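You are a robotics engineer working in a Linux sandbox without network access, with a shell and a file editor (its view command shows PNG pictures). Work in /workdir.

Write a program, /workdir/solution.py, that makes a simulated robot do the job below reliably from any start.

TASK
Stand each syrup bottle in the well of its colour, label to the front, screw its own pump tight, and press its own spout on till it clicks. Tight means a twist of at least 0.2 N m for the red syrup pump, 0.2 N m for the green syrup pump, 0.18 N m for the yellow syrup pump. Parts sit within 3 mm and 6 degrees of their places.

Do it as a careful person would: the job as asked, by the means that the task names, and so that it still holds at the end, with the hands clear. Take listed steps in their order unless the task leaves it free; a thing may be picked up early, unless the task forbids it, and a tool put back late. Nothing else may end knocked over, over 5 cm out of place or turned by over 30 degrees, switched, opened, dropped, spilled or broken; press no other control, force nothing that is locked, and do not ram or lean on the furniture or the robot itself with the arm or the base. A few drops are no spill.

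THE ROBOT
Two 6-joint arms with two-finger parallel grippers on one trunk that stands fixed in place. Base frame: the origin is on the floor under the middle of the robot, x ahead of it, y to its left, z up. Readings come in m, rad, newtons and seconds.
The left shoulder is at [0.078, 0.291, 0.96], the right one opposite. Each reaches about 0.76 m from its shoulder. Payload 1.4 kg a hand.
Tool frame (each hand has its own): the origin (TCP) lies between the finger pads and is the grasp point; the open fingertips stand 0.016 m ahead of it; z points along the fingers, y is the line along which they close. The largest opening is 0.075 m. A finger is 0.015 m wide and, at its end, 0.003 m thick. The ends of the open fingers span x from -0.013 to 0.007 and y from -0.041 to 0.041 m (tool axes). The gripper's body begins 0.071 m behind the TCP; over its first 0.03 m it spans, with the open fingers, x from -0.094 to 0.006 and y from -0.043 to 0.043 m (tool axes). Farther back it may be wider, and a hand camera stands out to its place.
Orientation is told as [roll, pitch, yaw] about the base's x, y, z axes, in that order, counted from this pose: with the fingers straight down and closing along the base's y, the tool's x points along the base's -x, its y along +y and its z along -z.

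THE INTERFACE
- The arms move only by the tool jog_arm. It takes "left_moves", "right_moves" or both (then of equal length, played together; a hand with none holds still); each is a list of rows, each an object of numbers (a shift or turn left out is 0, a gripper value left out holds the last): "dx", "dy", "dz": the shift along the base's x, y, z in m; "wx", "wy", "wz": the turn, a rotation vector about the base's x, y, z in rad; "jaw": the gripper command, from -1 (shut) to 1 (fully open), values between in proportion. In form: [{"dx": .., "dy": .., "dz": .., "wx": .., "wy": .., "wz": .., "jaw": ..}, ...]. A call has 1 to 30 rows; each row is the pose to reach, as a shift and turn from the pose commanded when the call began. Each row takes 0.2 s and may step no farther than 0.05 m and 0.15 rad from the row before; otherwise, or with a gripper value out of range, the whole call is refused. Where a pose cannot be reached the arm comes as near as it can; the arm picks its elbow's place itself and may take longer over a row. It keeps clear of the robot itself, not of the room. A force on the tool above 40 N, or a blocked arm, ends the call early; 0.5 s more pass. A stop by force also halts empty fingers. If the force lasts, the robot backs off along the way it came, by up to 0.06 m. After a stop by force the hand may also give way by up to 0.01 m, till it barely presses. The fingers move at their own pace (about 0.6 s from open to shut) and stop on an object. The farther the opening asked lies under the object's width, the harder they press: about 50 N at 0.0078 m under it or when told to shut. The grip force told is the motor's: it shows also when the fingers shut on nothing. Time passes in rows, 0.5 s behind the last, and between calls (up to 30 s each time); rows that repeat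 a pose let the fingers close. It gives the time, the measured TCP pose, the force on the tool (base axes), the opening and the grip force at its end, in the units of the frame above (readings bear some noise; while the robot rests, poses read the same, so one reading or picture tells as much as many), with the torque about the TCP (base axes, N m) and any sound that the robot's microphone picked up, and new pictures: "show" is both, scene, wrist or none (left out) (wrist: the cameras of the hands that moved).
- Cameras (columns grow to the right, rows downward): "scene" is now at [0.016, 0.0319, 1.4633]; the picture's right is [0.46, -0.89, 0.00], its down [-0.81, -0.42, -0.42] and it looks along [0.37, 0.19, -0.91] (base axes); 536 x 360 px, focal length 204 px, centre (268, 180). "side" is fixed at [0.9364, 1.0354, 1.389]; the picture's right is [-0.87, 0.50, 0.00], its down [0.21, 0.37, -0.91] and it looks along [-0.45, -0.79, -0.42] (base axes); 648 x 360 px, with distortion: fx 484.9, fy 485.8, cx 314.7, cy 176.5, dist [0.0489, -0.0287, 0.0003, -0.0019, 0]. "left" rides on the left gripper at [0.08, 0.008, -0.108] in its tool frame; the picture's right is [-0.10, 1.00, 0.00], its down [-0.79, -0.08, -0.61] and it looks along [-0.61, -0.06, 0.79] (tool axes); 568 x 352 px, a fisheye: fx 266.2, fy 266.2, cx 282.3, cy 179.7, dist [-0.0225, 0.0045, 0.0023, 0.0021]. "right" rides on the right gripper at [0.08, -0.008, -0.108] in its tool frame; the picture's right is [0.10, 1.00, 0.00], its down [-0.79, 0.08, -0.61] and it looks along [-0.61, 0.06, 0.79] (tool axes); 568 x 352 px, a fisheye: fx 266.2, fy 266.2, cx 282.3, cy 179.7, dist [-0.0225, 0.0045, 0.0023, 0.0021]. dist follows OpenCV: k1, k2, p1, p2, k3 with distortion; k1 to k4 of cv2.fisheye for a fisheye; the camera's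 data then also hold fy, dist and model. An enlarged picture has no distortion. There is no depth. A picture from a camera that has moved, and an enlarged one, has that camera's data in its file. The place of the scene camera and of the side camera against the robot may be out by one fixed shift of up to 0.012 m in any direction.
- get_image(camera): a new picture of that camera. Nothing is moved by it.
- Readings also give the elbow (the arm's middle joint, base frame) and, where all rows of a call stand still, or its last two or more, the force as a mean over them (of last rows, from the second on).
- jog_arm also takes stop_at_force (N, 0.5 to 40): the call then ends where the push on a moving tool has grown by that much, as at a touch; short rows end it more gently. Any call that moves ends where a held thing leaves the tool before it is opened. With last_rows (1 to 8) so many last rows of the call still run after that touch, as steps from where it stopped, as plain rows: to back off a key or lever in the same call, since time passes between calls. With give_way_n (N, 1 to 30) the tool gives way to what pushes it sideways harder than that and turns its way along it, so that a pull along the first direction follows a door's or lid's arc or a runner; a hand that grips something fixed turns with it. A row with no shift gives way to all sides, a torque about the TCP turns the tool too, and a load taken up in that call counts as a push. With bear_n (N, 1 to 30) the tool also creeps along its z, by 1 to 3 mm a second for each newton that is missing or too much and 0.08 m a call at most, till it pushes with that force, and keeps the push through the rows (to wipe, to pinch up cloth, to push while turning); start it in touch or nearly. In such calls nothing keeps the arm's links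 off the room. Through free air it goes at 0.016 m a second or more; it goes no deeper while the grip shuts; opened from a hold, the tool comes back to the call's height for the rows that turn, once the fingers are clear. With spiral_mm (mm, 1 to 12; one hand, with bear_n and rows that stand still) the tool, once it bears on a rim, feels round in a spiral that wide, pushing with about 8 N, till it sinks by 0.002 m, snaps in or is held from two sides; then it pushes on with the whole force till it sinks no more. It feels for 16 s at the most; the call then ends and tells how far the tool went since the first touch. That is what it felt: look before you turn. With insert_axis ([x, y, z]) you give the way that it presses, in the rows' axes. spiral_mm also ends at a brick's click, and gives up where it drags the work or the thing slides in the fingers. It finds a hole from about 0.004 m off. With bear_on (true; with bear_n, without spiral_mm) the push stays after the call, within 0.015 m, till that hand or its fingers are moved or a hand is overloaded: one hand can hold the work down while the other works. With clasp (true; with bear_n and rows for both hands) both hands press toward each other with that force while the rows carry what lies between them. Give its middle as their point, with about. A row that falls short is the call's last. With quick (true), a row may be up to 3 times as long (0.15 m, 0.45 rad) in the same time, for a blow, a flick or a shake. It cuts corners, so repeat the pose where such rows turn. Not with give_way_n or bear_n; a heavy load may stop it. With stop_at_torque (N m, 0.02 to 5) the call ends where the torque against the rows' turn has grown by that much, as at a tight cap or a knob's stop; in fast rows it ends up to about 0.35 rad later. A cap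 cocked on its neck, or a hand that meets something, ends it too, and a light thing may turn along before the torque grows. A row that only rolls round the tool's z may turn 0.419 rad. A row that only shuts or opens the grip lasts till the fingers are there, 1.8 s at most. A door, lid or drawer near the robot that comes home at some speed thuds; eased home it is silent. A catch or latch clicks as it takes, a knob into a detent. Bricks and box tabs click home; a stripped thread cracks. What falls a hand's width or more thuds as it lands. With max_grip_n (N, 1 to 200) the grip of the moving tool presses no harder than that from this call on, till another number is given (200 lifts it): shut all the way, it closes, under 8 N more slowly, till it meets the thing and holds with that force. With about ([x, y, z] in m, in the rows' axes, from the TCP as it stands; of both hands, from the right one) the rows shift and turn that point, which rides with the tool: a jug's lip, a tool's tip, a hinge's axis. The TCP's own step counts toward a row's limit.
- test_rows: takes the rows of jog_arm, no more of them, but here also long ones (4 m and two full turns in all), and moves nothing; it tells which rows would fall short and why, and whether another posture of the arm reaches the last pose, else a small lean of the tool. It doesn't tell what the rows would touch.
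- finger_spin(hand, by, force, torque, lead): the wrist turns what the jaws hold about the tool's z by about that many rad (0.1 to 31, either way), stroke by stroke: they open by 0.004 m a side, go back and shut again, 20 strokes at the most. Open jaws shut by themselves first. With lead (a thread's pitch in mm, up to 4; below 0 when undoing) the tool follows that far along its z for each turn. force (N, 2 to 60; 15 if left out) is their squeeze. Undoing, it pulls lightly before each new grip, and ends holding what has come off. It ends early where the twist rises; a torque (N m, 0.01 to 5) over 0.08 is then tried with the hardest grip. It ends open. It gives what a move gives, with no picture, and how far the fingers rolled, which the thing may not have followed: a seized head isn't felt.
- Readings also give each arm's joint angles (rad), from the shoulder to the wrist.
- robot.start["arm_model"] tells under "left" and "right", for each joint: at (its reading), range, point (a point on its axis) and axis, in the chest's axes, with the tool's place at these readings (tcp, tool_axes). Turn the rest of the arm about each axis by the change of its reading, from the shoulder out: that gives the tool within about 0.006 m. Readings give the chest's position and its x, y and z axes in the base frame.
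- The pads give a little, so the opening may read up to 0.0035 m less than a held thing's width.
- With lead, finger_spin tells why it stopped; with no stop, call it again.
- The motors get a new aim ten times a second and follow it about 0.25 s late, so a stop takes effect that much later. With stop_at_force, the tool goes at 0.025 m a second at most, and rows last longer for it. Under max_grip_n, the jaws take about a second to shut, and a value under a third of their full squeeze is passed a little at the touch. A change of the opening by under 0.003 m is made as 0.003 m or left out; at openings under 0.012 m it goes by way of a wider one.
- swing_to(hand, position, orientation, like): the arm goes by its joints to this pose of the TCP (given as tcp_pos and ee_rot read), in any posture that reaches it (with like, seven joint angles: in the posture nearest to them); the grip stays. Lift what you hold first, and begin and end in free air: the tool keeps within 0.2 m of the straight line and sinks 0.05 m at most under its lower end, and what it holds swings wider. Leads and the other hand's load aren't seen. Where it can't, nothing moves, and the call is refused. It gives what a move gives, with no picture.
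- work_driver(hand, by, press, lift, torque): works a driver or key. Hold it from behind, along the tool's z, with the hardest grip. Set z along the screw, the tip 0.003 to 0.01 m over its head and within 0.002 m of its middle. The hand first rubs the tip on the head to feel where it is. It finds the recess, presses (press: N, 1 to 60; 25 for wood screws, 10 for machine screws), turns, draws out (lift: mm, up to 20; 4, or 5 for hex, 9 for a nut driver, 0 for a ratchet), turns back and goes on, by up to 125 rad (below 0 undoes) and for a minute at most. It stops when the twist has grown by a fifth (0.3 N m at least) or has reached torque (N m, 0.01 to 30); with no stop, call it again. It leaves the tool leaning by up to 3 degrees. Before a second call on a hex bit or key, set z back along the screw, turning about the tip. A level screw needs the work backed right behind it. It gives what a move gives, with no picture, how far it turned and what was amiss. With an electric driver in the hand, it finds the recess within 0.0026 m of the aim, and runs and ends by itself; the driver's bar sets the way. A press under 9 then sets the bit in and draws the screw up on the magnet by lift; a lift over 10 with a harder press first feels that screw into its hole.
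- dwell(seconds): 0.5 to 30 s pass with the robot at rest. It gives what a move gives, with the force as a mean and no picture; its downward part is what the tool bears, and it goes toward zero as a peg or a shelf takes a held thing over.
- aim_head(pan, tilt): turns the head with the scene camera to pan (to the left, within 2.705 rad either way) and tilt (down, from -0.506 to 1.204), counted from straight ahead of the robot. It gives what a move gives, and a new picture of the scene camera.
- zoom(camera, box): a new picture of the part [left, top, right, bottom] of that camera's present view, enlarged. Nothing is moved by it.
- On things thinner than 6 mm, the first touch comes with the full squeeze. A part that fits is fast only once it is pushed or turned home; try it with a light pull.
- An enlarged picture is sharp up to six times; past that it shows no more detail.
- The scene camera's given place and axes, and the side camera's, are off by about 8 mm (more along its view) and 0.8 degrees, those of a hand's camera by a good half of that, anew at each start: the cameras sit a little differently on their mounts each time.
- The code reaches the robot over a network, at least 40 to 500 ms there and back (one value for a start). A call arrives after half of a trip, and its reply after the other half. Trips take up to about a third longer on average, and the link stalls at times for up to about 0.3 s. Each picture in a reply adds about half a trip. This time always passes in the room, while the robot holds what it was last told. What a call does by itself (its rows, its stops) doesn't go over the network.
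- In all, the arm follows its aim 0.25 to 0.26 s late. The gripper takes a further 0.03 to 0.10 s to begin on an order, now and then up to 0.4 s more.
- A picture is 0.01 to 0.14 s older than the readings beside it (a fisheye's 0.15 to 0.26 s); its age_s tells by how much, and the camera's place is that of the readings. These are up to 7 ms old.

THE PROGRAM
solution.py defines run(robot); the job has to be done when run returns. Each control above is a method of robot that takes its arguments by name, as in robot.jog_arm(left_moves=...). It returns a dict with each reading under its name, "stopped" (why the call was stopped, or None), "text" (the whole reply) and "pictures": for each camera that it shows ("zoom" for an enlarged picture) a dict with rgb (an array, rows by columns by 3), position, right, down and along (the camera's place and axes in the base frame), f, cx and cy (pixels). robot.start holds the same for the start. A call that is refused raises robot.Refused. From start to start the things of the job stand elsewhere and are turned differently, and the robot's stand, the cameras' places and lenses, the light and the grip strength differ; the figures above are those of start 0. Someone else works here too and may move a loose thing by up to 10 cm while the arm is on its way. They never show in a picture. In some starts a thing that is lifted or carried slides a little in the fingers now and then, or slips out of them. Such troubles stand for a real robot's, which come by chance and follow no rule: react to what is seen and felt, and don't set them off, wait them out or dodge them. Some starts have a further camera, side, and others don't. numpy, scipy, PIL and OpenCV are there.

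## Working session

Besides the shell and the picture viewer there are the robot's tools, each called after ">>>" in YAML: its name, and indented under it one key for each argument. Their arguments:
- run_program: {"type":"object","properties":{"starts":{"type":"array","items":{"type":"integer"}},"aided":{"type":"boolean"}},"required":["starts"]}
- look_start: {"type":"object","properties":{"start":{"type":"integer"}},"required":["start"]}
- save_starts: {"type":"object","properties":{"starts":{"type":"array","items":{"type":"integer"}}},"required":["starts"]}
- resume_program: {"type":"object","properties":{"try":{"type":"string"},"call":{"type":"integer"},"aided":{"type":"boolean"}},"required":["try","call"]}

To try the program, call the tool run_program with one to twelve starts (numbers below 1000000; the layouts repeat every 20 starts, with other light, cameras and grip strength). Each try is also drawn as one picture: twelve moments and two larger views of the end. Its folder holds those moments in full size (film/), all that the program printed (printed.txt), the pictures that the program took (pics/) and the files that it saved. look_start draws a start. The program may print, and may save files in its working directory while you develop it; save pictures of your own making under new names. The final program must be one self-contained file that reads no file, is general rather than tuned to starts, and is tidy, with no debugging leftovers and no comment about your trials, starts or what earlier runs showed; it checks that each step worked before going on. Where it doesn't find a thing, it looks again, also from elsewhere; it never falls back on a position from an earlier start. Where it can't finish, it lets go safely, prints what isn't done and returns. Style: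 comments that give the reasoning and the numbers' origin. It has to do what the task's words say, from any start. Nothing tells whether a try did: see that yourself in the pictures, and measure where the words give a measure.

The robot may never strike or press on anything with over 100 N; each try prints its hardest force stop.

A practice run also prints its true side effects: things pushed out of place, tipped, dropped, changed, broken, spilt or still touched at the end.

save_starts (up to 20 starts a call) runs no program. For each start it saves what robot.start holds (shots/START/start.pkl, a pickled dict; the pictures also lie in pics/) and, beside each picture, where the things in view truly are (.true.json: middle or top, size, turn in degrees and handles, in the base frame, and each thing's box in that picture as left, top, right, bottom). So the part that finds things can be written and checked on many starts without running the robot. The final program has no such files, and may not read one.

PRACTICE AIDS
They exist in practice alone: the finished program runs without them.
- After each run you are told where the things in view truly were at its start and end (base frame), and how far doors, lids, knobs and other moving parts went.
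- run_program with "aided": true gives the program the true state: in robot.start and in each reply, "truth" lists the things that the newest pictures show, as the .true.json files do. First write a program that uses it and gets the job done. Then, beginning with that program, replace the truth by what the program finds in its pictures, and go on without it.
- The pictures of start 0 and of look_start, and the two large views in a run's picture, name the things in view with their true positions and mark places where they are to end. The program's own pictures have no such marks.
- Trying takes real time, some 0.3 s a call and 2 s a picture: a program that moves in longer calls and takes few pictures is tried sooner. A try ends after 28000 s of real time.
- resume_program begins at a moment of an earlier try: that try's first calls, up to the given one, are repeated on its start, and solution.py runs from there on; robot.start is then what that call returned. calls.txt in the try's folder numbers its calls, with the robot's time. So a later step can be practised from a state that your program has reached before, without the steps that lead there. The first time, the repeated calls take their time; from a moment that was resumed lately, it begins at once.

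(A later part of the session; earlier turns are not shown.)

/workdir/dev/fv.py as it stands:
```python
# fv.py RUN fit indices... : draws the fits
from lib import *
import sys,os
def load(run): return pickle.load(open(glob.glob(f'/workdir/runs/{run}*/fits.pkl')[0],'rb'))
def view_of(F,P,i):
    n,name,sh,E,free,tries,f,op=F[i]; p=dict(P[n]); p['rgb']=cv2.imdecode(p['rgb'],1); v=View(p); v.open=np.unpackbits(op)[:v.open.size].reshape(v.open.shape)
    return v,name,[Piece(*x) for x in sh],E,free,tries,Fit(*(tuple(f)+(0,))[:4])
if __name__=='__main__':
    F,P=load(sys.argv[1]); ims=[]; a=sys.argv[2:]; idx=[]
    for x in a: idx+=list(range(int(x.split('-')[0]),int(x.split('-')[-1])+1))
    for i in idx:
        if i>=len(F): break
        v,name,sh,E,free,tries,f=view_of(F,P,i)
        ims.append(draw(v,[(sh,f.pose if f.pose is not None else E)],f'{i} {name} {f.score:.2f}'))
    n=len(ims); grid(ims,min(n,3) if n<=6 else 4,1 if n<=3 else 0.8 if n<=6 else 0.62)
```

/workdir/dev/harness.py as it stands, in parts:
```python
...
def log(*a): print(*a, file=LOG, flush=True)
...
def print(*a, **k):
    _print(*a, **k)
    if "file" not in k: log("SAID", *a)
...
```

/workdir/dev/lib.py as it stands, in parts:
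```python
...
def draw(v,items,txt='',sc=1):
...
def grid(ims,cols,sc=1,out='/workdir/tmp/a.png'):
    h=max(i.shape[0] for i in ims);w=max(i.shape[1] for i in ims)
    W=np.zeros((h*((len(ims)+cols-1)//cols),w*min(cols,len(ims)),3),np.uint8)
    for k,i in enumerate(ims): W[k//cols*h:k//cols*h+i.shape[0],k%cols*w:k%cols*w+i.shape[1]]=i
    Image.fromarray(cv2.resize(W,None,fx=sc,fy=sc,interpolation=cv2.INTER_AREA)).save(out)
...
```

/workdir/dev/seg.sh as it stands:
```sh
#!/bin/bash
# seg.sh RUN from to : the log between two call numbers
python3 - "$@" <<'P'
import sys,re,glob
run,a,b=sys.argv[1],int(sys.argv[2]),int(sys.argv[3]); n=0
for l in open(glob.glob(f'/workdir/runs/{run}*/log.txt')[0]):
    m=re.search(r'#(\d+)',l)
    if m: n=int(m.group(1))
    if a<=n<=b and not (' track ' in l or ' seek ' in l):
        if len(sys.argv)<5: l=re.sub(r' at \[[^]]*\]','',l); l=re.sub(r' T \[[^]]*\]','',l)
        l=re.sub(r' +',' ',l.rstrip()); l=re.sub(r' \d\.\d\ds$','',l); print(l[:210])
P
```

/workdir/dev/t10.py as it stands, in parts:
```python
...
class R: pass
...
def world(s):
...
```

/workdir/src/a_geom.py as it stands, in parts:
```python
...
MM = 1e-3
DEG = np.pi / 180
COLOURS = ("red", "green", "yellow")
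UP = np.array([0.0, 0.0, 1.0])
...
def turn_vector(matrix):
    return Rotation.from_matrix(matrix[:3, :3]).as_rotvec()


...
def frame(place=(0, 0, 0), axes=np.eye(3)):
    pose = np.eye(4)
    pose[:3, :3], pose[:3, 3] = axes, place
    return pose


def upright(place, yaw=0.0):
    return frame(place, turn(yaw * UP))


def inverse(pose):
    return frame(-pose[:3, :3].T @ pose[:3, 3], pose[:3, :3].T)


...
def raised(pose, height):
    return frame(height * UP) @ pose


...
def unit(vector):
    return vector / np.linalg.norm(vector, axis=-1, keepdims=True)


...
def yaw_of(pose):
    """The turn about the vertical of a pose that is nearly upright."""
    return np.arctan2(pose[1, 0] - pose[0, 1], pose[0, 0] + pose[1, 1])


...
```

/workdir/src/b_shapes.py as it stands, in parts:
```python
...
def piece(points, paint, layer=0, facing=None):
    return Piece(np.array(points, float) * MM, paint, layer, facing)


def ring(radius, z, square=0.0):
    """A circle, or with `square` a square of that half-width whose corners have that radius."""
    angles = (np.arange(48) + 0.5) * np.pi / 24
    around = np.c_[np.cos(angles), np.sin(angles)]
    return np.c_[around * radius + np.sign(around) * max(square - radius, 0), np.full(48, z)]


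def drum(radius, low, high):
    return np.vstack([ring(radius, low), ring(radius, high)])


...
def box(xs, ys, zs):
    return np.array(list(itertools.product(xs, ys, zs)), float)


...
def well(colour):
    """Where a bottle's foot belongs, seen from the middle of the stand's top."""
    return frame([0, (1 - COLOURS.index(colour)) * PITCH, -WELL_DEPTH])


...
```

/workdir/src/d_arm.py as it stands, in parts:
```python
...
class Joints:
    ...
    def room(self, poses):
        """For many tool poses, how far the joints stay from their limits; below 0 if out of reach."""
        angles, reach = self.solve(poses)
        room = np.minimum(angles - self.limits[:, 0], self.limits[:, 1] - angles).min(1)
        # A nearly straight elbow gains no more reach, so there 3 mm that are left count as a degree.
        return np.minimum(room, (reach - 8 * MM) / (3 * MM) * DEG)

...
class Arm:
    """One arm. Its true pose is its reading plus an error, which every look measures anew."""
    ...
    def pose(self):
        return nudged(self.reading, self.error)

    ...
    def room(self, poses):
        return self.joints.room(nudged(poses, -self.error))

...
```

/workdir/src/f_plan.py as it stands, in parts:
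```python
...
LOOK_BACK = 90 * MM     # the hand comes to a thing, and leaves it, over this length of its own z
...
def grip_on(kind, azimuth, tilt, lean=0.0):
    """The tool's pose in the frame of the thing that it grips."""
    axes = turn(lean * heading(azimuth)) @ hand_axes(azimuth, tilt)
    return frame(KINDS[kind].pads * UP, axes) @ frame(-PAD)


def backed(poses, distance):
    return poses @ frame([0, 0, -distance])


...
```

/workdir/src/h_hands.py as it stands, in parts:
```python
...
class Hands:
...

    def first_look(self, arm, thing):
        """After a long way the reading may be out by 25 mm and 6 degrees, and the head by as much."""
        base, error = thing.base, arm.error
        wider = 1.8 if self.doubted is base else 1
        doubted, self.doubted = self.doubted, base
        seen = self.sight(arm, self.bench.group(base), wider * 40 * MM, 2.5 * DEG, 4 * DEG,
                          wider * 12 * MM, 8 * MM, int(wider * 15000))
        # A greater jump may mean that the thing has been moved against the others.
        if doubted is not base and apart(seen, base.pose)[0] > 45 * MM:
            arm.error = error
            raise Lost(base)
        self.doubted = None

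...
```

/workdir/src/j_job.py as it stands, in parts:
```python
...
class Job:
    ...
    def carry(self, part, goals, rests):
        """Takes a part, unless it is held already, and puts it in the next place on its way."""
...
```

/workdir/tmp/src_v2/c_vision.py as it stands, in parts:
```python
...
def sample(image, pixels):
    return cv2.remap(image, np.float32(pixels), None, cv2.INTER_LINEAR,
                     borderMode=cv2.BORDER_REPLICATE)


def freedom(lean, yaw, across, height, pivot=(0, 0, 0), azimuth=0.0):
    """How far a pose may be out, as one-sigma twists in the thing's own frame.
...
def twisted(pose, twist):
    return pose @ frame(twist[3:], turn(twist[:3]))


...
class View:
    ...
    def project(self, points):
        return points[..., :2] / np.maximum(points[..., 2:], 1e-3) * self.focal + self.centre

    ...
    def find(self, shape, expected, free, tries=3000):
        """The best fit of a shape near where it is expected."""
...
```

View /workdir/tmp/a.png

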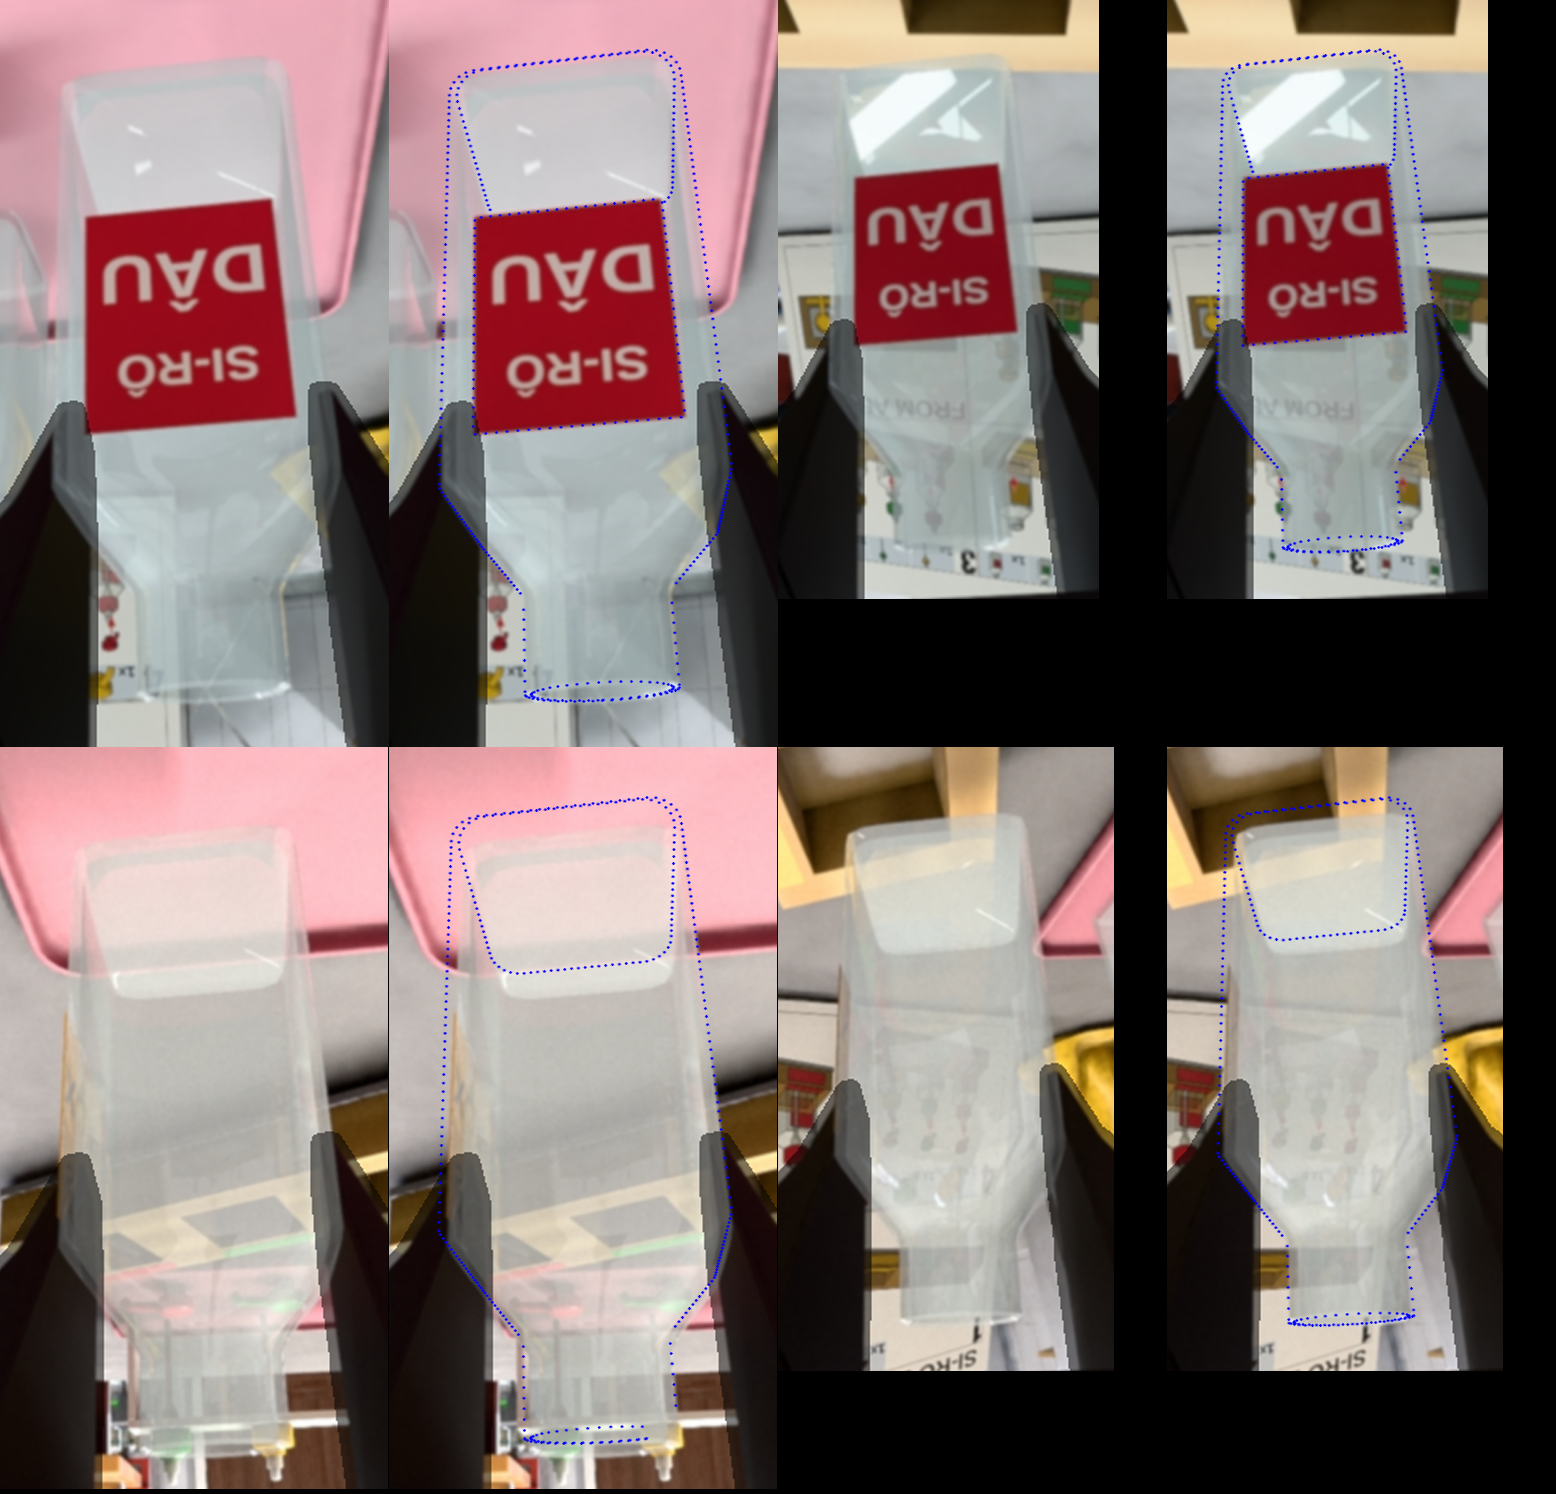

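```bash
cd /workdir/dev; cat > t31.py <<'P'
from t10 import *
for s in range(20):
    r=R(); r.start=pickle.load(open(f'../shots/{s}/start.pkl','rb')); arms=[Arm(r,'left'),Arm(r,'right')]; th=world(s); st=th['stand']
    if abs(yaw_of(st.pose))<70*DEG: continue
    out=f'{s} yaw {yaw_of(st.pose)/DEG:.0f} {st.pose[:2,3]} '
    for c in COLOURS:
        P=st.pose@well(c); out+=f'| {c[0]}:'
        for arm in arms:
            best=[(arm.room(np.array([h,backed(h,LOOK_BACK),raised(h,0.06)])).min()/DEG,t) for t in range(-20,70,5) for h in [P@grip_on('bottle',0,t*DEG)]]
            ok=[t for m,t in best if m>5]; out+=f' {arm.side[0]} {max(best)[0]:.0f}@{max(best)[1]} [{min(ok,default="")},{max(ok,default="")}]'
    print(out)
print(arms[0].joints.limits/DEG, np.array(r.start['arm_model']['left']['range'])/DEG)
P
python3 t31.py
```

```text
1 yaw -108 [0.419 0.119] | r: l 3@25 [,] r -28@-20 [,]| g: l 22@20 [-20,45] r -77@45 [,]| y: l 29@15 [-20,40] r -71@45 [,]
8 yaw 116 [0.446 0.067] | r: l -69@65 [,] r 27@45 [0,65]| g: l -22@-20 [,] r 0@50 [,]| y: l -14@-20 [,] r -27@50 [,]
11 yaw 90 [0.388 0.147] | r: l 16@-20 [-20,-5] r 51@55 [20,65]| g: l 19@-20 [-20,5] r 40@60 [30,65]| y: l 21@-20 [-20,10] r 22@65 [50,65]
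15 yaw 119 [0.432 0.065] | r: l -39@-20 [,] r 25@35 [-5,60]| g: l -27@-20 [,] r 1@45 [,]| y: l -17@-20 [,] r -27@45 [,]
17 yaw 125 [0.435 0.083] | r: l -66@65 [,] r 17@35 [-5,55]| g: l -31@-20 [,] r -9@35 [,]| y: l -21@-20 [,] r -36@35 [,]
18 yaw -122 [0.483 0.059] | r: l -25@0 [,] r -33@-20 [,]| g: l 1@0 [,] r -42@-20 [,]| y: l 20@-5 [-20,35] r -52@-20 [,]
[[-119.9103  201.0899]
 [ -93.0398  112.9603]
 [ -89.5699   83.4301]
 [-171.72      4.28  ]
 [ -88.4796   87.5204]
 [ -90.3703  145.6298]] [[-148.0002  173.    ]
 [ -88.      118.0001]
 [   0.        0.    ]
 [   2.0002  175.0002]
 [ -88.       88.    ]
 [   2.0002  178.0002]
 [-118.0001  118.0001]]
```

```bash
cd /workdir/dev; cat > t32.py <<'P'
from fv import *
import re
# collect in-hand bottle pictures
D=[]
for run in sorted(glob.glob('/workdir/runs/03[345]*/fits.pkl')):
    run=run.split('/')[3]; F,P=load(run); last=-1; k=0
    for i,x in enumerate(F):
        if 'bottle' in x[1] and ('picture' in x[1] or 'check_load' in x[1]) and x[0]!=last:
            last=x[0]; k+=1
            D.append((run,i,x,P[x[0]]))
    del F,P
pickle.dump(D,open('/workdir/tmp/holds.pkl','wb')); print(len(D))
P
python3 t32.py; cat > t33.py <<'P'
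from fv import *
D=pickle.load(open('/workdir/tmp/holds.pkl','rb'))
def vo(d): return view_of([d[2]],{d[2][0]:d[3]},0)
def labelled(d):
    E=d[2][3]; return unit(inverse(E)[:3,3]-[-0.024,0,0.06])[0]<-0.3
if __name__=='__main__':
    B=[d for d in D if not labelled(d)]; print(len(B),len(D)-len(B)); ims=[]
    for d in B[::len(B)//6][:6]:
        v,name,sh,E,free,tries,f=vo(d)
        u=v.project(carry(E,np.vstack([p.points for p in sh if p.paint!='cover']))); lo=np.maximum(u.min(0)-40,0).astype(int); hi=(u.max(0)+40).astype(int)
        m=np.zeros(v.open.shape,np.uint8); cv2.fillConvexPoly(m,cv2.convexHull(np.int32(v.project(carry(E,sh[0].points)))),1)
        H=np.median(v.rgb[m*v.open>0],0); g=np.log(np.linalg.norm(v.rgb-H,axis=2)/H.mean()+0.06)
        g=np.uint8(np.clip((g+2.8)/2.8,0,1)*255); print(d[0],d[1],H)
        ims.append(np.vstack([np.uint8(v.rgb)[lo[1]:hi[1],lo[0]:hi[0]],np.dstack([g]*3)[lo[1]:hi[1],lo[0]:hi[0]]]))
    grid(ims,6)
P
python3 t33.py
```

```text
349
119 230
034_start40 129 [187.8008 195.6188 201.5534]
034_start48 147 [154.7353 162.1311 166.6363]
034_start48 227 [166.0607 178.474  185.0849]
035_start68 87 [208.6871 207.7103 197.6644]
035_start68 270 [175.5277 170.6924 158.4571]
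035_start68 404 [187.945  185.0634 172.271 ]
```

View /workdir/tmp/a.png

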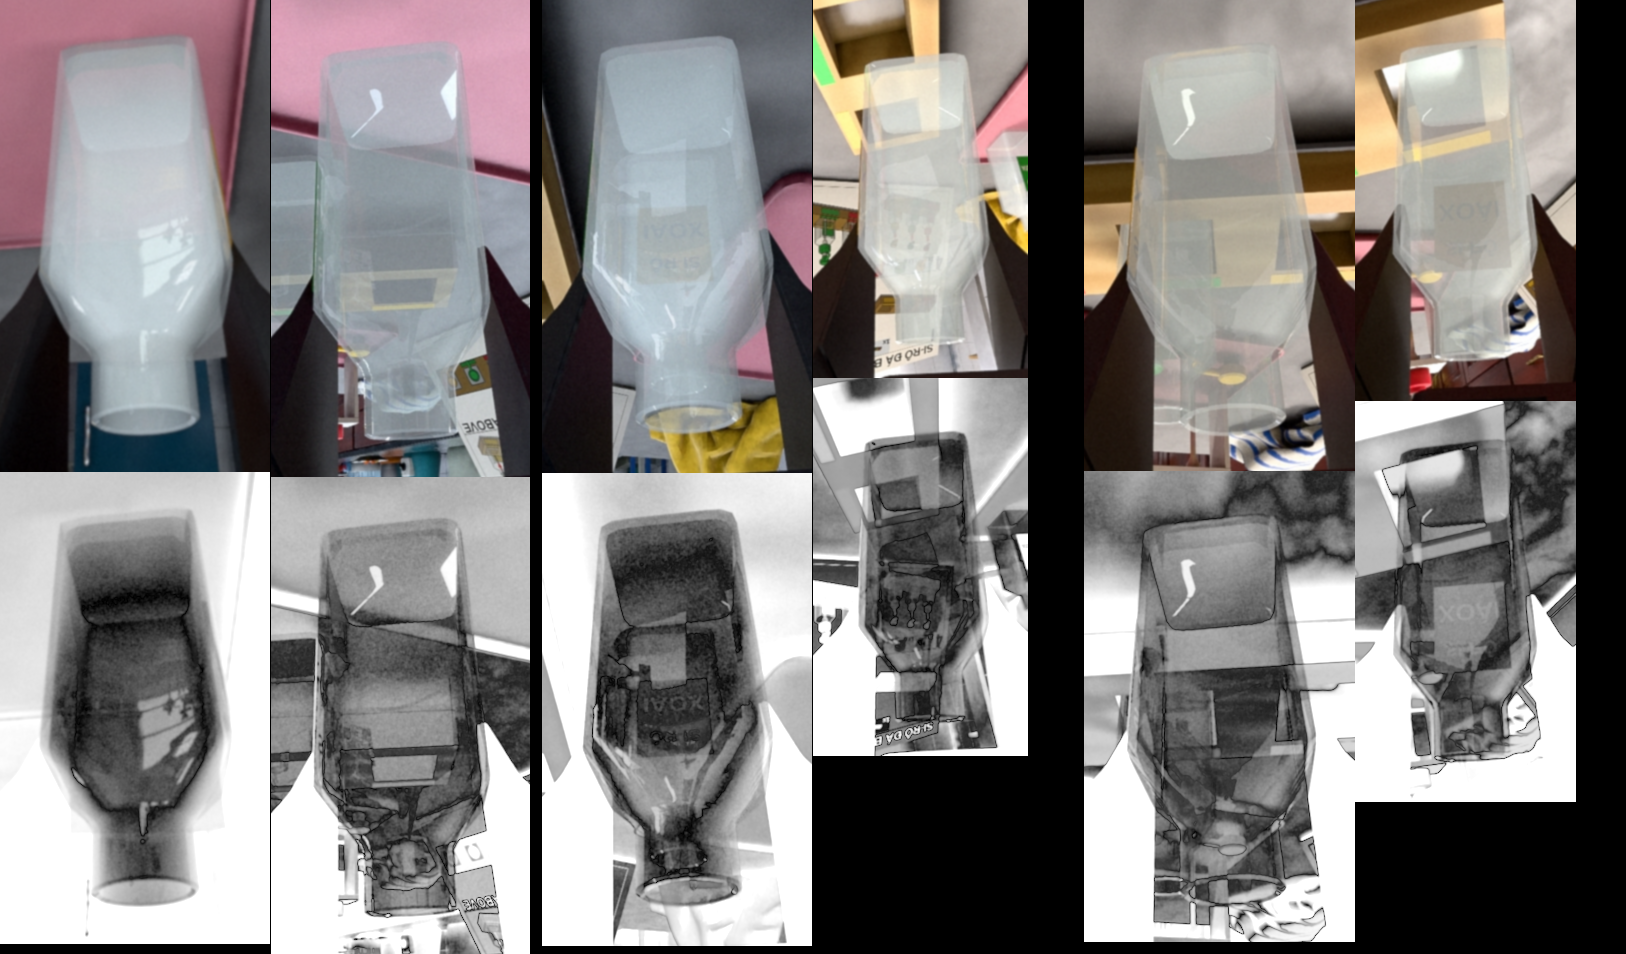

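```bash
cd /workdir/dev; cat > t34.py <<'P'
from t33 import *
L=[d for d in D if labelled(d) and d[2][6][1]>0.97 and d[2][6][2]>0.83][::3]; print(len(L))
V=[(vo(d)) for d in L]
def prof(pts,dirs,key,rng):
    out=[]
    for v,name,sh,E,free,tries,f in V:
        P=np.array(pts,float)[:,None]*MM+rng[None,:,None]*MM*np.array(dirs,float)[:,None]
        u=v.project(carry(f.pose,P)); a=sample(v.maps['glass'],u)*0.12
        out.append(np.median(np.diff(a,axis=1),0))
    return np.median(out,0)*100
rng=np.arange(-5,9.1,0.5); mid=(rng[1:]+rng[:-1])/2
np.set_printoptions(precision=1)
print('off ',mid)
ys=np.arange(-14,15,2.)
print('foot',prof([(-24,y,0) for y in ys],[(0,0,1)]*len(ys),0,rng))
print('far ',prof([(22,y,0) for y in ys],[(0,0,1)]*len(ys),0,rng))
for z in (2,4):
  for s in (-1,1): print('flo',z,s,prof([(x,s*22,z) for x in range(-4,16,2)],[(0,s,0)]*10,0,rng))
for s in (-1,1): print('side',s,prof([(-17,s*22,z) for z in range(8,60,4)],[(0,s,0)]*13,0,rng))
for s in (-1,1): print('sidehi',s,prof([(-17,s*22,z) for z in range(76,86,1)],[(0,s,0)]*10,0,rng))
for s in (-1,1): print('neck',s,prof([(0,s*11,z) for z in range(106,116,1)],[(0,s,0)]*10,0,rng))
P
python3 t34.py
```

```text
70
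off  [-4.8 -4.2 -3.8 -3.2 -2.8 -2.2 -1.8 -1.2 -0.8 -0.2  0.2  0.8  1.2  1.8  2.2  2.8  3.2  3.8  4.2  4.8  5.2  5.8  6.2  6.8  7.2  7.8  8.2  8.8]
foot [-0.  -0.1 -0.1 -0.2 -0.  -0.1 -0.1  0.1  0.3  0.5  1.   4.7  7.4 14.5 22.5 11.6  5.3  2.2  0.4  0.2  0.3  0.4  0.6  1.3  1.8  1.3  0.5  0.3]
far  [-1.4 -3.7 -3.9 -5.8 -3.7 -2.8 -3.8 -3.2 -2.2 -1.3 -0.9 -0.9 -0.6 -0.4 -0.5 -0.6 -0.6 -0.7 -0.7 -0.4 -0.6 -0.4 -0.2 -0.2 -0.3 -0.4 -0.1  0.1]
flo 2 -1 [-0.  -0.   0.  -0.  -0.   0.  -0.1 -0.1 -0.3 -1.2 -3.4 -4.5 -2.6 -0.9 -0.2  0.1  0.1  0.4  0.3  0.4  0.3  0.1  0.1 -0.1 -0.4 -0.6 -0.4 -0.6]
flo 2 1 [-0.2 -0.1 -0.1 -0.2 -0.1 -0.1 -0.1 -0.2 -1.  -2.9 -3.5 -2.4 -1.1 -0.3 -0.1 -0.3 -0.9 -1.2 -1.9 -1.9 -1.4 -1.1 -0.5 -0.1 -0.1 -0.1 -0.2 -0.1]
flo 4 -1 [ 0.   0.  -0.  -0.  -0.  -0.  -0.  -0.2 -1.1 -3.2 -4.5 -2.6 -0.9 -0.1  0.1  0.3  0.5  0.6  0.6  0.4  0.5  0.3  0.1 -0.2 -0.6 -0.5 -0.6 -0.4]
flo 4 1 [-0.1 -0.2 -0.1 -0.1  0.  -0.1 -0.1 -0.3 -1.7 -3.2 -3.2 -1.8 -0.7 -0.3  0.2 -0.2 -0.7 -0.9 -1.7 -1.5 -1.2 -0.7 -0.4 -0.1 -0.1 -0.1 -0.1 -0. ]
side -1 [ 2.4 15.9 38.5 34.9 10.1  0.5  0.   0.3 -0.8 -0.8 -0.   0.8 -0.1 -1.9 -2.3 -1.3 -0.4 -0.2 -0.1  0.  -0.  -0.  -0.   0.   0.  -0.   0.  -0. ]
side 1 [49.4 23.1  3.5  0.  -0.5 -0.6 -0.8 -0.3  1.7  1.2 -1.  -1.4 -2.4 -2.4 -1.1 -0.5 -0.2 -0.1  0.  -0.  -0.1 -0.  -0.1 -0.  -0.  -0.1 -0.1 -0. ]
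sidehi -1 [  0.5   0.4   0.2   0.8   1.3   1.3   1.2   0.8  -7.   -8.8   0.1   1.6   1.3 -23.3 -42.4  -2.1   0.3   0.7   0.7   0.6   0.4   0.2   0.1   0.1   0.1   0.   -0.   -0. ]
sidehi 1 [  0.9   0.7  -0.1  -0.2  -0.3  -0.8  -1.8  -2.6  -6.8 -11.4  -0.1   3.   -5.9 -53.2 -78.   -1.8   4.    3.    1.8   1.    0.5   0.3   0.1   0.1   0.1   0.1  -0.   -0.1]
neck -1 [-0.1 -0.2  0.6  0.8  0.7  0.5  0.3  0.8  0.8 -3.4 -5.  -2.2 -1.2 -2.  -5.6 -5.4 -0.4  0.   0.2  0.2  0.1  0.3  0.1  0.2  0.  -0.1 -0.2 -0.8]
neck 1 [-0.5 -0.1  0.2  0.4  0.2  0.  -0.   0.6  0.4 -3.  -1.5 -0.3  0.9 -4.  -8.2 -0.8 -0.6 -0.2 -0.1  0.  -0.1 -0.1 -0.1 -0.2 -0.2 -0.3 -0.1 -0.2]
```

```bash
cd /workdir/dev; cat > t35.py <<'P'
from t33 import *
def glass(floor=True,foot=False,inner=False,low=2.2):
    s=[piece(np.vstack([ring(7.3, low, 24.1), ring(7.3, 88, 24.1), ring(13, 103)]), "glass"), piece(drum(13, 103, 120), "glass"), piece(ring(12, 120), "rim", 1)]
    if floor: s.append(piece(ring(5,4.5,21.9),"glass",1))
    if foot: s.append(piece(ring(7.3, -0.3, 22.8), "rim", 1))
    return s
LABEL=piece(box((-24.2,), (-17.5, 17.5), (37.3, 82.8)), "cover", 5, (-1, 0, 0))
def hold_fit(v,sh,E,az,zs=(-14,-7,0,7)):
    fits=[v.find(sh,E@frame(z*MM*UP),freedom((0.6*DEG,3*DEG),DEG,(3.5*MM,0.6*MM),3.5*MM,72*MM*UP,az),1500) for z in zs]
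    return max(fits,key=lambda f:f.merit)
if __name__=='__main__':
    L=[d for d in D if labelled(d) and d[2][6][1]>0.97 and d[2][6][2]>0.83][::7]; print(len(L))
    for txt,sh,unmask in (('old',glass(False,True,low=1),0),('floor',glass(),0),('floor+open',glass(),1),('nofloor+open',glass(False),1)):
        rs=np.random.default_rng(1); R=[]
        for d in L:
            v,name,_,E,free,tries,f=vo(d)
            if unmask: v.open[:]=1
            E=twisted(f.pose,freedom((0,2*DEG),0,(2*MM,0),0,72*MM*UP)@rs.normal(size=6))@frame(rs.uniform(-3,14)*MM*UP)
            g=hold_fit(v,sh+[LABEL],E,0); e=inverse(f.pose)@g.pose; R.append([*(e[:3,3]/MM),turn_vector(e)[1]/DEG,g.score,g.merit])
        R=np.array(R); np.set_printoptions(precision=2); print(txt,'med',np.median(R,0),'rms',np.sqrt((R[:,:4]**2).mean(0)),'bad',(np.linalg.norm(R[:,:3],axis=1)>3).sum(),flush=True)
P
time python3 t35.py
```

```text
30
old med [ 1.6   0.01 -0.02 -0.36  0.49  0.33] rms [3.59 0.46 4.43 1.64] bad 13
floor med [ 0.4  -0.11 -0.05 -0.03  0.66  0.54] rms [3.09 0.32 4.7  0.59] bad 5
floor+open med [ 0.4  -0.14 -0.03 -0.03  0.69  0.57] rms [2.32 0.3  2.21 1.31] bad 3
nofloor+open med [ 0.78 -0.19 -0.02 -0.1   0.66  0.57] rms [1.71 0.32 7.01 0.96] bad 7
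real	1m10.097s
user	1m11.060s
sys	0m0.831s
```

```bash
cd /workdir/dev; cat > t36.py <<'P'
from t35 import *
np.set_printoptions(precision=1)
B=[d for d in D if not labelled(d)][::2]; ims=[]; prev=None
for d in B:
    v,name,_,E,free,tries,f=vo(d); v.open[:]=1
    eye=inverse(E)[:3,3]; az=np.round(np.arctan2(-eye[1],-eye[0])/(90*DEG))*90*DEG
    g=hold_fit(v,glass(),E,az); H=g.pose@upright((0,0,0),az)
    e=inverse(E@upright((0,0,0),az))@H; c=inverse(prev)@H if prev is not None else e; prev=H
    print(d[0][4:],d[1],'%.2f %.2f'%(g.score,g.merit),'vs old',e[:3,3]/MM,'%.1f'%(turn_vector(e)[1]/DEG),'vs prev',c[:3,3]/MM,'%.1f'%(turn_vector(c)[1]/DEG))
    if g.merit<0.56:
        u=v.project(carry(E,np.vstack([p.points for p in glass()]))); lo=np.maximum(u.min(0)-30,0).astype(int); hi=(u.max(0)+30).astype(int)
        ims.append(draw(v,[(glass(),g.pose)],'')[lo[1]:hi[1],lo[0]:hi[0]])
if ims: grid(ims[:12],6)
P
python3 t36.py
```

```text
start40 129 0.77 0.61 vs old [-3.3 -0.2  0.4] 0.7 vs prev [-3.3 -0.2  0.4] 0.7
start40 134 0.83 0.67 vs old [-1.2 -0.2  0.2] 0.4 vs prev [-0.8 -0.1  0.5] -0.2
start40 140 0.84 0.73 vs old [-1.  0. -0.] 0.5 vs prev [ 0.2  0.1 -0.2] 0.3
start48 82 0.72 0.60 vs old [0.  0.9 0.5] 1.0 vs prev [-5.9 -1.7 -4.2] 10.4
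start48 87 0.67 0.48 vs old [-8.  -0.4 13. ] 1.8 vs prev [-0.6  0.   0. ] 1.1
start48 93 0.81 0.64 vs old [-7.8 -1.   8.4] -0.3 vs prev [ 0.3 -0.7 -4.6] -2.0
start48 99 0.83 0.62 vs old [-1.4 -0.2  2.8] -5.8 vs prev [-0.4 -0.3  0.1] -0.2
start48 105 0.56 0.42 vs old [2.9 0.3 1.1] -3.5 vs prev [ 3.5  0.  -2.4] 3.0
start48 112 0.38 0.34 vs old [-1.4  0.5 -6.5] 0.8 vs prev [-2.9  0.1 16. ] -2.1
start48 118 0.45 0.47 vs old [-4.2  0.5 -4.3] 1.2 vs prev [-2.8 -0.   2.1] 0.4
start48 149 0.76 0.60 vs old [-2.3  0.5 -0.1] 1.1 vs prev [  1.2   0.4 -11.9] 0.3
start48 155 0.80 0.60 vs old [ 0.2  0.5 -0.1] -2.2 vs prev [-0.3  0.2  0. ] 0.4
start48 161 0.56 0.44 vs old [ 0.5  0.3 -0.3] -1.0 vs prev [ 0.8  0.2 -0.2] 0.2
start48 168 0.73 0.51 vs old [-6.6 -0.3  5.7] 5.1 vs prev [-0.9 -0.2  0.2] -0.5
start48 174 0.46 0.37 vs old [-0.4  0.3  5.4] 1.1 vs prev [ 16.1   1.5 -15. ] -10.2
start48 180 0.49 0.35 vs old [-4.3 -0.3  6.9] 2.3 vs prev [-1.2 -0.3  2. ] -0.6
start48 198 0.74 0.61 vs old [-0.4 -0.1  0.3] 0.7 vs prev [ 3.1 -1.4 15.2] -0.9
start48 203 0.84 0.71 vs old [-1.1  0.7  0. ] 0.3 vs prev [-0.9 -0.3  0.1] 0.3
start48 209 0.83 0.71 vs old [-0.6  0.2  0.1] 0.2 vs prev [ 0.1  0.1 -0. ] 0.0
start48 227 0.88 0.73 vs old [-2.5 -0.1 -0.1] 0.5 vs prev [-2.2  0.2 -0.5] 0.3
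start48 232 0.74 0.60 vs old [-1.5 -0.5  0.1] 0.7 vs prev [-0.2  0.3  0.1] 0.2
start48 238 0.78 0.59 vs old [-1.1 -0.   0.4] 0.4 vs prev [0.1 0.2 0.1] 0.2
start48 245 0.70 0.58 vs old [ 5.  -0.3 -6.1] -5.4 vs prev [ 6.1 -0.3 -6.3] -5.8
start48 251 0.81 0.72 vs old [-0.7  0.   0. ] 0.3 vs prev [-0.1  0.   0.1] -0.1
start48 257 0.78 0.68 vs old [-0.4  0.1 -0.1] 0.2 vs prev [ 0.7  0.  -0.3] -0.0
start48 273 0.72 0.59 vs old [-0.4  0.1 -3.2] 0.3 vs prev [-3.5 -0.1  4.1] 5.4
start48 279 0.74 0.59 vs old [-0.9  0.1 -0.1] 0.6 vs prev [-0.2  0.1  0.2] -0.1
start48 285 0.66 0.55 vs old [-0.7 -0.5  0.2] -0.2 vs prev [0.2 0.  0.1] -0.1
start68 82 0.73 0.64 vs old [0.  0.3 1.2] 1.1 vs prev [-16.4   2.7   5.2] 10.2
start68 93 0.70 0.59 vs old [ 3.2  0.8 -0.1] -0.5 vs prev [-0.8 -0.3  0. ] -0.1
start68 115 0.70 0.59 vs old [ 2.5  0.8 -0.3] -0.1 vs prev [-0.2  0.2 -0.1] 0.3
start68 163 0.67 0.59 vs old [-0.5  0.6  0.1] 0.5 vs prev [13.1  0.5  0.6] -10.3
start68 174 0.65 0.55 vs old [0.8 1.4 0.4] -0.9 vs prev [-0.9 -0.3  0.3] -0.1
start68 186 0.71 0.61 vs old [-1.   1.7  0.2] 0.1 vs prev [-0.1  0.2  0.1] -0.1
start68 198 0.63 0.64 vs old [-0.7  0.2 -0. ] 0.2 vs prev [ 0.3  0.2 -0.2] 0.1
start68 222 0.70 0.61 vs old [-1.5  1.1  0. ] 0.6 vs prev [-0.2 -0.2 -0. ] 0.3
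start68 234 0.82 0.72 vs old [-0.9  0.2  0.1] 0.4 vs prev [-0.1  0.1  0.1] 0.0
start68 246 0.77 0.69 vs old [-0.6  0.2  0. ] 0.2 vs prev [ 0.2  0.  -0.2] 0.1
start68 270 0.76 0.67 vs old [-0.8 -1.1  0.6] 0.9 vs prev [-0.1 -1.7  0.2] 0.0
start68 281 0.73 0.60 vs old [-1.7 -0.3  0. ] 0.7 vs prev [-0.2  0.2  0. ] 0.1
start68 293 0.67 0.55 vs old [-0.8 -0.2  0. ] 0.4 vs prev [-0.1  0.   0.1] 0.0
start68 305 0.62 0.60 vs old [-1.1 -0.5  0.1] 0.4 vs prev [ 0.2 -0.  -0. ] -0.2
start68 338 0.67 0.54 vs old [ 5.6 -0.2  0.3] -1.7 vs prev [-8.3  1.2  2.3] 9.0
start68 350 0.67 0.57 vs old [ 4.1  1.2 -0.3] -0.9 vs prev [ 0.2 -0.3 -0.1] -0.0
start68 362 0.82 0.67 vs old [ 5.2  1.4 -0.1] -1.2 vs prev [-0.1  0.2  0.1] -0.2
start68 374 0.70 0.61 vs old [ 4.5  1.2 -0.2] -0.6 vs prev [-0.2 -0.   0. ] 0.1
start68 386 0.74 0.60 vs old [ 4.2  1.3 -0.2] -0.4 vs prev [ 0.1  0.1 -0. ] -0.0
start68 398 0.53 0.46 vs old [-1.6  1.2 -3.5] -2.1 vs prev [ 0.3 -0.2 -0.2] 0.7
start68 410 0.59 0.50 vs old [-1.1  1.4 -0.5] -2.7 vs prev [-0.3 -0.1  0.1] -0.1
start77 76 0.70 0.54 vs old [-0.6  0.   0.5] 1.6 vs prev [4.9 2.2 0.1] -9.2
start77 87 0.78 0.59 vs old [-1.1 -0.2  0. ] 0.7 vs prev [-0.7  0.1  0.2] -0.4
start77 99 0.73 0.53 vs old [-0.8  0.  -0.2] 0.5 vs prev [ 0.1  0.  -0.2] -0.2
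start77 111 0.70 0.55 vs old [-0.6 -0.   0.1] 0.2 vs prev [ 0.3 -0.1  0.1] -0.2
start77 153 0.75 0.58 vs old [-4.6  0.7 -0.1] 2.8 vs prev [-15.1  -0.    1.3] 12.8
start77 165 0.77 0.57 vs old [-1.5  0.2  0.1] 1.3 vs prev [-0.1  0.2  0. ] -0.2
start77 177 0.78 0.60 vs old [-1.2  0.1  0. ] 0.8 vs prev [-0.1 -0.  -0. ] 0.0
start77 201 0.80 0.70 vs old [-1.  -0.2  0.6] 0.2 vs prev [29.  -0.4  7. ] -23.7
start77 212 0.87 0.77 vs old [-0.5  0.   0.1] 0.1 vs prev [ 0.3  0.1 -3.4] -0.8
start77 224 0.86 0.77 vs old [-0.4  0.1  0.1] 0.2 vs prev [ 0.1  0.1 -0.1] 0.1
start77 236 0.69 0.59 vs old [-0.3  0.1  0. ] 0.1 vs prev [ 0.2  0.2 -0.1] -0.0
```

View /workdir/tmp/a.png

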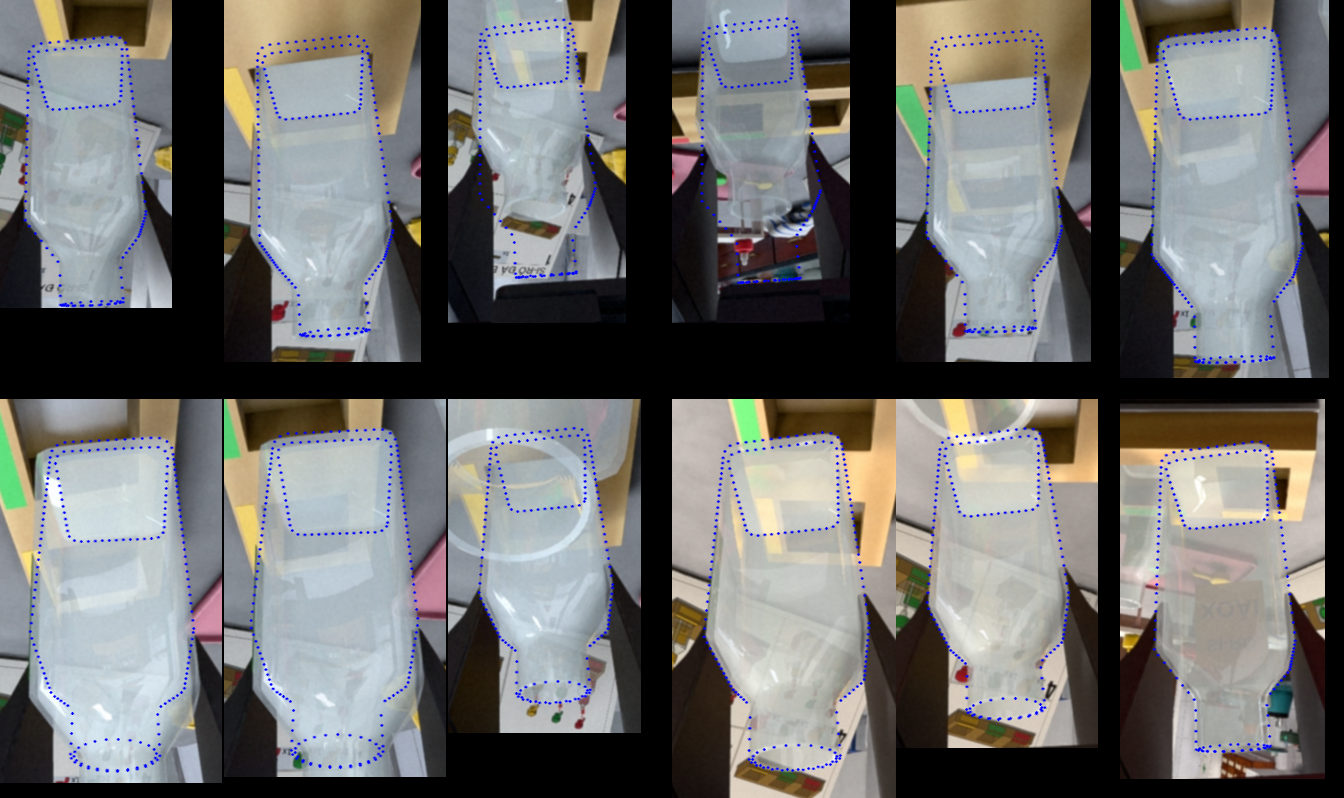

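```bash
cd /workdir/dev; cat > t37.py <<'P'
from t35 import *
np.set_printoptions(precision=2)
S=[]
for run in ('035_start68','035_start77','035_start74','035_start62'):
    F,P=load(run)
    for i,x in enumerate(F):
        if x[1].split()[0] in('track','first_look','look') and 'bottle' in x[1] and x[6][0] is not None and sum(p[1]!='cover' for p in x[2])==5 and x[6][3]>0.45: S.append((run,i,x,P[x[0]]))
print(len(S))
# head tiles: only the last tile is stored, so test hand looks only
S=[d for d in S if 'track' not in d[2][1]]
for lab in (1,0):
  for txt,g in (('rim',glass(False,True,low=1)),('floor',glass()),('both',glass(True,True))):
    R=[]
    for d in S:
        if labelled(d)!=lab: continue
        v,name,sh,E,free,tries,f=vo(d); keep=[p for p in sh if p.paint in COLOURS+('cover',)]
        h=v.find(g+keep,E,free,tries); e=inverse(f.pose@frame(0.07*UP))@h.pose@frame(0.07*UP); R.append([np.linalg.norm(e[:3,3])/MM,h.score,h.merit])
    R=np.array(R); print(lab,txt,len(R),'med',np.median(R,0),'max d',R[:,0].max().round(1),'min',R[:,1:].min(0),flush=True)
P
python3 t37.py; cat t24.py | head -40
```

```text
92
1 rim 32 med [0.03 0.91 0.69] max d 0.2 min [0.77 0.59]
1 floor 32 med [0.34 1.   0.78] max d 0.5 min [1.   0.65]
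1 both 32 med [0.09 1.   0.7 ] max d 0.3 min [0.78 0.59]
0 rim 28 med [0.13 0.75 0.67] max d 0.6 min [0.61 0.56]
0 floor 28 med [0.37 0.82 0.71] max d 3.4 min [0.65 0.44]
0 both 28 med [0.77 0.67 0.67] max d 2.3 min [0.47 0.55]
from fv import *
import sys
def head_views(run,lo):
    F,P=load(run); n=[k for k in sorted(P) if k>=lo and abs(P[k]['position'][2]-1.46)<0.1]
    vs=[]
    for k in [k for k in n if k<=n[0]+2]:
        p=dict(P[k]); p['rgb']=cv2.imdecode(p['rgb'],1); vs.append(View(p))
    return vs
if __name__=='__main__':
  _fit=Bench.fit; L=[]
  def fit(s,*a,**k):
    f=_fit(s,*a,**k); L.append(f.merit); return f
  Bench.fit=fit
  for run,lo,hide in (('034_start54',14,'red'),('034_start54',14,'green'),('034_start54',196,'yellow'),('034_start48',14,'red'),('034_start48',170,'green'),('034_start59',14,'yellow'),('034_start40',14,'red')):
    vs=head_views(run,lo); b=Bench()
    for t in b.things:
        if t.colour!=hide or t.kind!='bottle': b.seek(vs,t)
    t=b.parts['bottle',hide]; t.plain=True; t0=time.time(); g=b.glass_guesses(vs,t); L.clear()
    ok=b.try_out(vs,t,g,5*DEG,5*MM)
    print(run,hide,len(vs),ok,'%.1fs'%(time.time()-t0),' '.join('(%.0f,%.0f)%.2f'%(*r.pose[:2,3]*1e3,m) for r,m in zip(g,L)))
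```

```bash
cd /workdir; for a in "035_start66 130 133" "035_start66 150 153" "035_start66 552 555" "035_start68 33 36" "035_start68 41 44" "035_start68 178 185" "035_start74 533 538" "035_start65 19 60"; do echo "== $a"; dev/seg.sh $a | grep -B2 SAID | cut -c1-150; done; dev/seg.sh 035_start74 541 556 | grep -v check_load | cut -c1-160
```

```text
== 035_start66 130 133
 #131 t290 r n17 to [224.26 228.57 -71.46] [ -4.03 -20.71 58.62] w49.0 F [-1.6, 1.0, -0.1]
 fit147 #132 first_look the rack f435 score 0.20 shown 0.94 m 0.39 d [15.39 8.69 8.21] [-3.83 6.32 4.98]
SAID the rack is not where it was
== 035_start66 150 153
 fit170 #152 picture the red pump f432 score 0.92 shown 0.81 m 0.89 d [ 0.13 -0.03 -0.07] [0.05 0.11 0. ]
 fit171 #152 first_look the stand f432 score 0.96 shown 0.80 m 0.88 d [-2.72 39.66 6.71] [ 7.57 0.93 -0.6 ]
SAID the stand is not where it was
== 035_start66 552 555
 fit395 #554 picture the red pump f432 score 0.93 shown 0.80 m 0.90 d [-0.33 0.03 0.04] [0.13 0.85 0. ]
 fit396 #554 first_look the stand f432 score 0.87 shown 0.82 m 0.85 d [-2.38 38.24 5.41] [ 7.46 0.57 -0.85]
SAID the stand is not where it was
== 035_start68 33 36
 fit97 #35 check_load the yellow bottle f364 score 0.27 shown 0.80 m 0.13 d [ 0.77 -5.17 2.77] [-5.74 -0.5 -0.39]
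 fit98 #35 look the stand f364 score 0.22 shown 0.39 m 0.81 d [ 1.98 -2.86 -0.1 ] [-0.42 0.16 0.16]
SAID the stand is not where it was
== 035_start68 41 44
 fit119 #43 check_load the yellow bottle f362 score 0.27 shown 0.82 m 0.14 d [ 0.65 -4.98 3.93] [-3.2 -0.08 -0.54]
 fit120 #43 look the stand f362 score 0.29 shown 0.40 m 0.83 d [ 1.68 -2.21 -0.76] [-0.45 0.08 -0.03]
SAID the stand is not where it was
== 035_start68 178 185
 #183 t432 l n10 to [-27.55 -13.4 88.15] [ 0.04 -0.48 -0.31] w63.6 F [-0.3, 0.5, -0.1]
 fit311 #184 look the stand f508 score 0.39 shown 0.49 m 0.76 d [-1.85 0.99 1.18] [-0.11 -0.06 -0.24]
SAID the stand is not where it was
== 035_start74 533 538
 #536 t1065 l n7 to [11.67 8.8 -1.78] [-1.47 1.35 -2.68] w48.8 F [1.1, -1.1, -0.4]
 fit411 #537 look the rack f614 score 0.38 shown 0.90 m 0.44 d [-4.56 2.31 4.93] [0.01 0.26 0.39]
SAID the rack is not where it was
== 035_start65 19 60
STEP take #541 the red pump [ 412.16 -134.85 833. ] left az -12 tilt 35
 #542 t1084 l n27 to [ 135.94 -623.36 -72.2 ] [ -1.16 -21.86 -50.68] w48.8 F [-0.9, 2.8, 0.3]
 fit426 #543 first_look the rack f579 score 0.95 shown 0.88 m 0.83 d [-6.76 4.17 6.33] [ 2.65 -2.18 2.2 ]
 #544 t1087 l n7 to [-8.99 0.92 1.09] [ 4.43 -2.22 2.22] w48.8 F [0.1, 0.6, 1.0]
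 fit427 #545 look the rack f644 score 0.95 shown 0.91 m 0.84 d [-1.51 -0.14 -0.04] [0.11 0.22 0.01]
 fit428 #546 look the red pump f1407 score 0.88 shown 1.00 m 0.91 d [ 0.39 -0.14 -0.13] [0.14 0.27 0. ]
 #547 t1090 l n6 to [ 23.93 -5.07 -37.75] [0.4 0.6 0.75] w48.8 F [-2.1, 2.4, -0.2]
 fit429 #548 look the rack f566 score 0.96 shown 0.76 m 0.83 d [1.48 1.31 0.67] [-0.22 -0.18 0.24]
 fit430 #549 look the red pump f1212 score 0.87 shown 1.00 m 0.89 d [ 0.21 -0.02 0.05] [ 0.11 0.22 -0. ]
 #550 t1094 l n8 to [ 27.63 -7.08 -35.46] [-0.76 -0.06 -0.31] {'stop_at_force': 12} w48.8 F [-1.0, 1.0, 0.2]
 fit431 #551 look the rack f474 score 0.79 shown 0.67 m 0.81 d [-0.56 0.15 -0.51] [-0.11 -0.39 0.05]
 fit432 #552 look the red pump f950 score 0.81 shown 1.00 m 0.87 d [ 0.48 -0.19 0.12] [ 0.08 0.22 -0. ]
 #553 t1097 l n3 to [0. 0. 0.] [0. 0. 0.] {'max_grip_n': 45} w32.6 F [0.3, -1.2, -0.5]
MOVED #554 green pump spout [-7. 4. 0.] {'centre': [0.492, -0.045, 0.745], 'size': [0.028, 0.057, 0.022], 'yaw': 70.0, 'tilt': 0, 'foot_top_z': [0.734, 0.756]}
MOVED #554 yellow pump spout [-7. 0. 0.] {'centre': [0.57, -0.039, 0.745], 'size': [0.028, 0.057, 0.022], 'yaw': -89.0, 'tilt': 0, 'foot_top_z': [0.734, 0.756]}
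MOVED #554 syrup pump tray [-9. 4. 0.] {'centre': [0.488, -0.082, 0.781], 'size': [0.19, 0.27, 0.103], 'yaw': -89.0, 'tilt': 0, 'foot_top_z': [0.73, 0.833]}
 #554 t1100 l n16 to [-15.58 18.79 113.84] [-7.87 -5.8 0.11] w32.2 F [0.6, -1.9, 0.2]
 fit433 #555 picture the red pump f505 score 0.60 shown 0.84 m 0.28 d [ 2.1 -1.21 -5.49] [3.92 9.75 0. ]
STEP into_hole #555 the red pump to the red bottle [511.5 259.85 853. ] left az -10 tilt 46
 #556 t1106 l n20 to [-47.6 406.3 -27.2] [ 3.98 -4.06 2.23] w32.2 F [-0.3, 0.3, 0.7]
```

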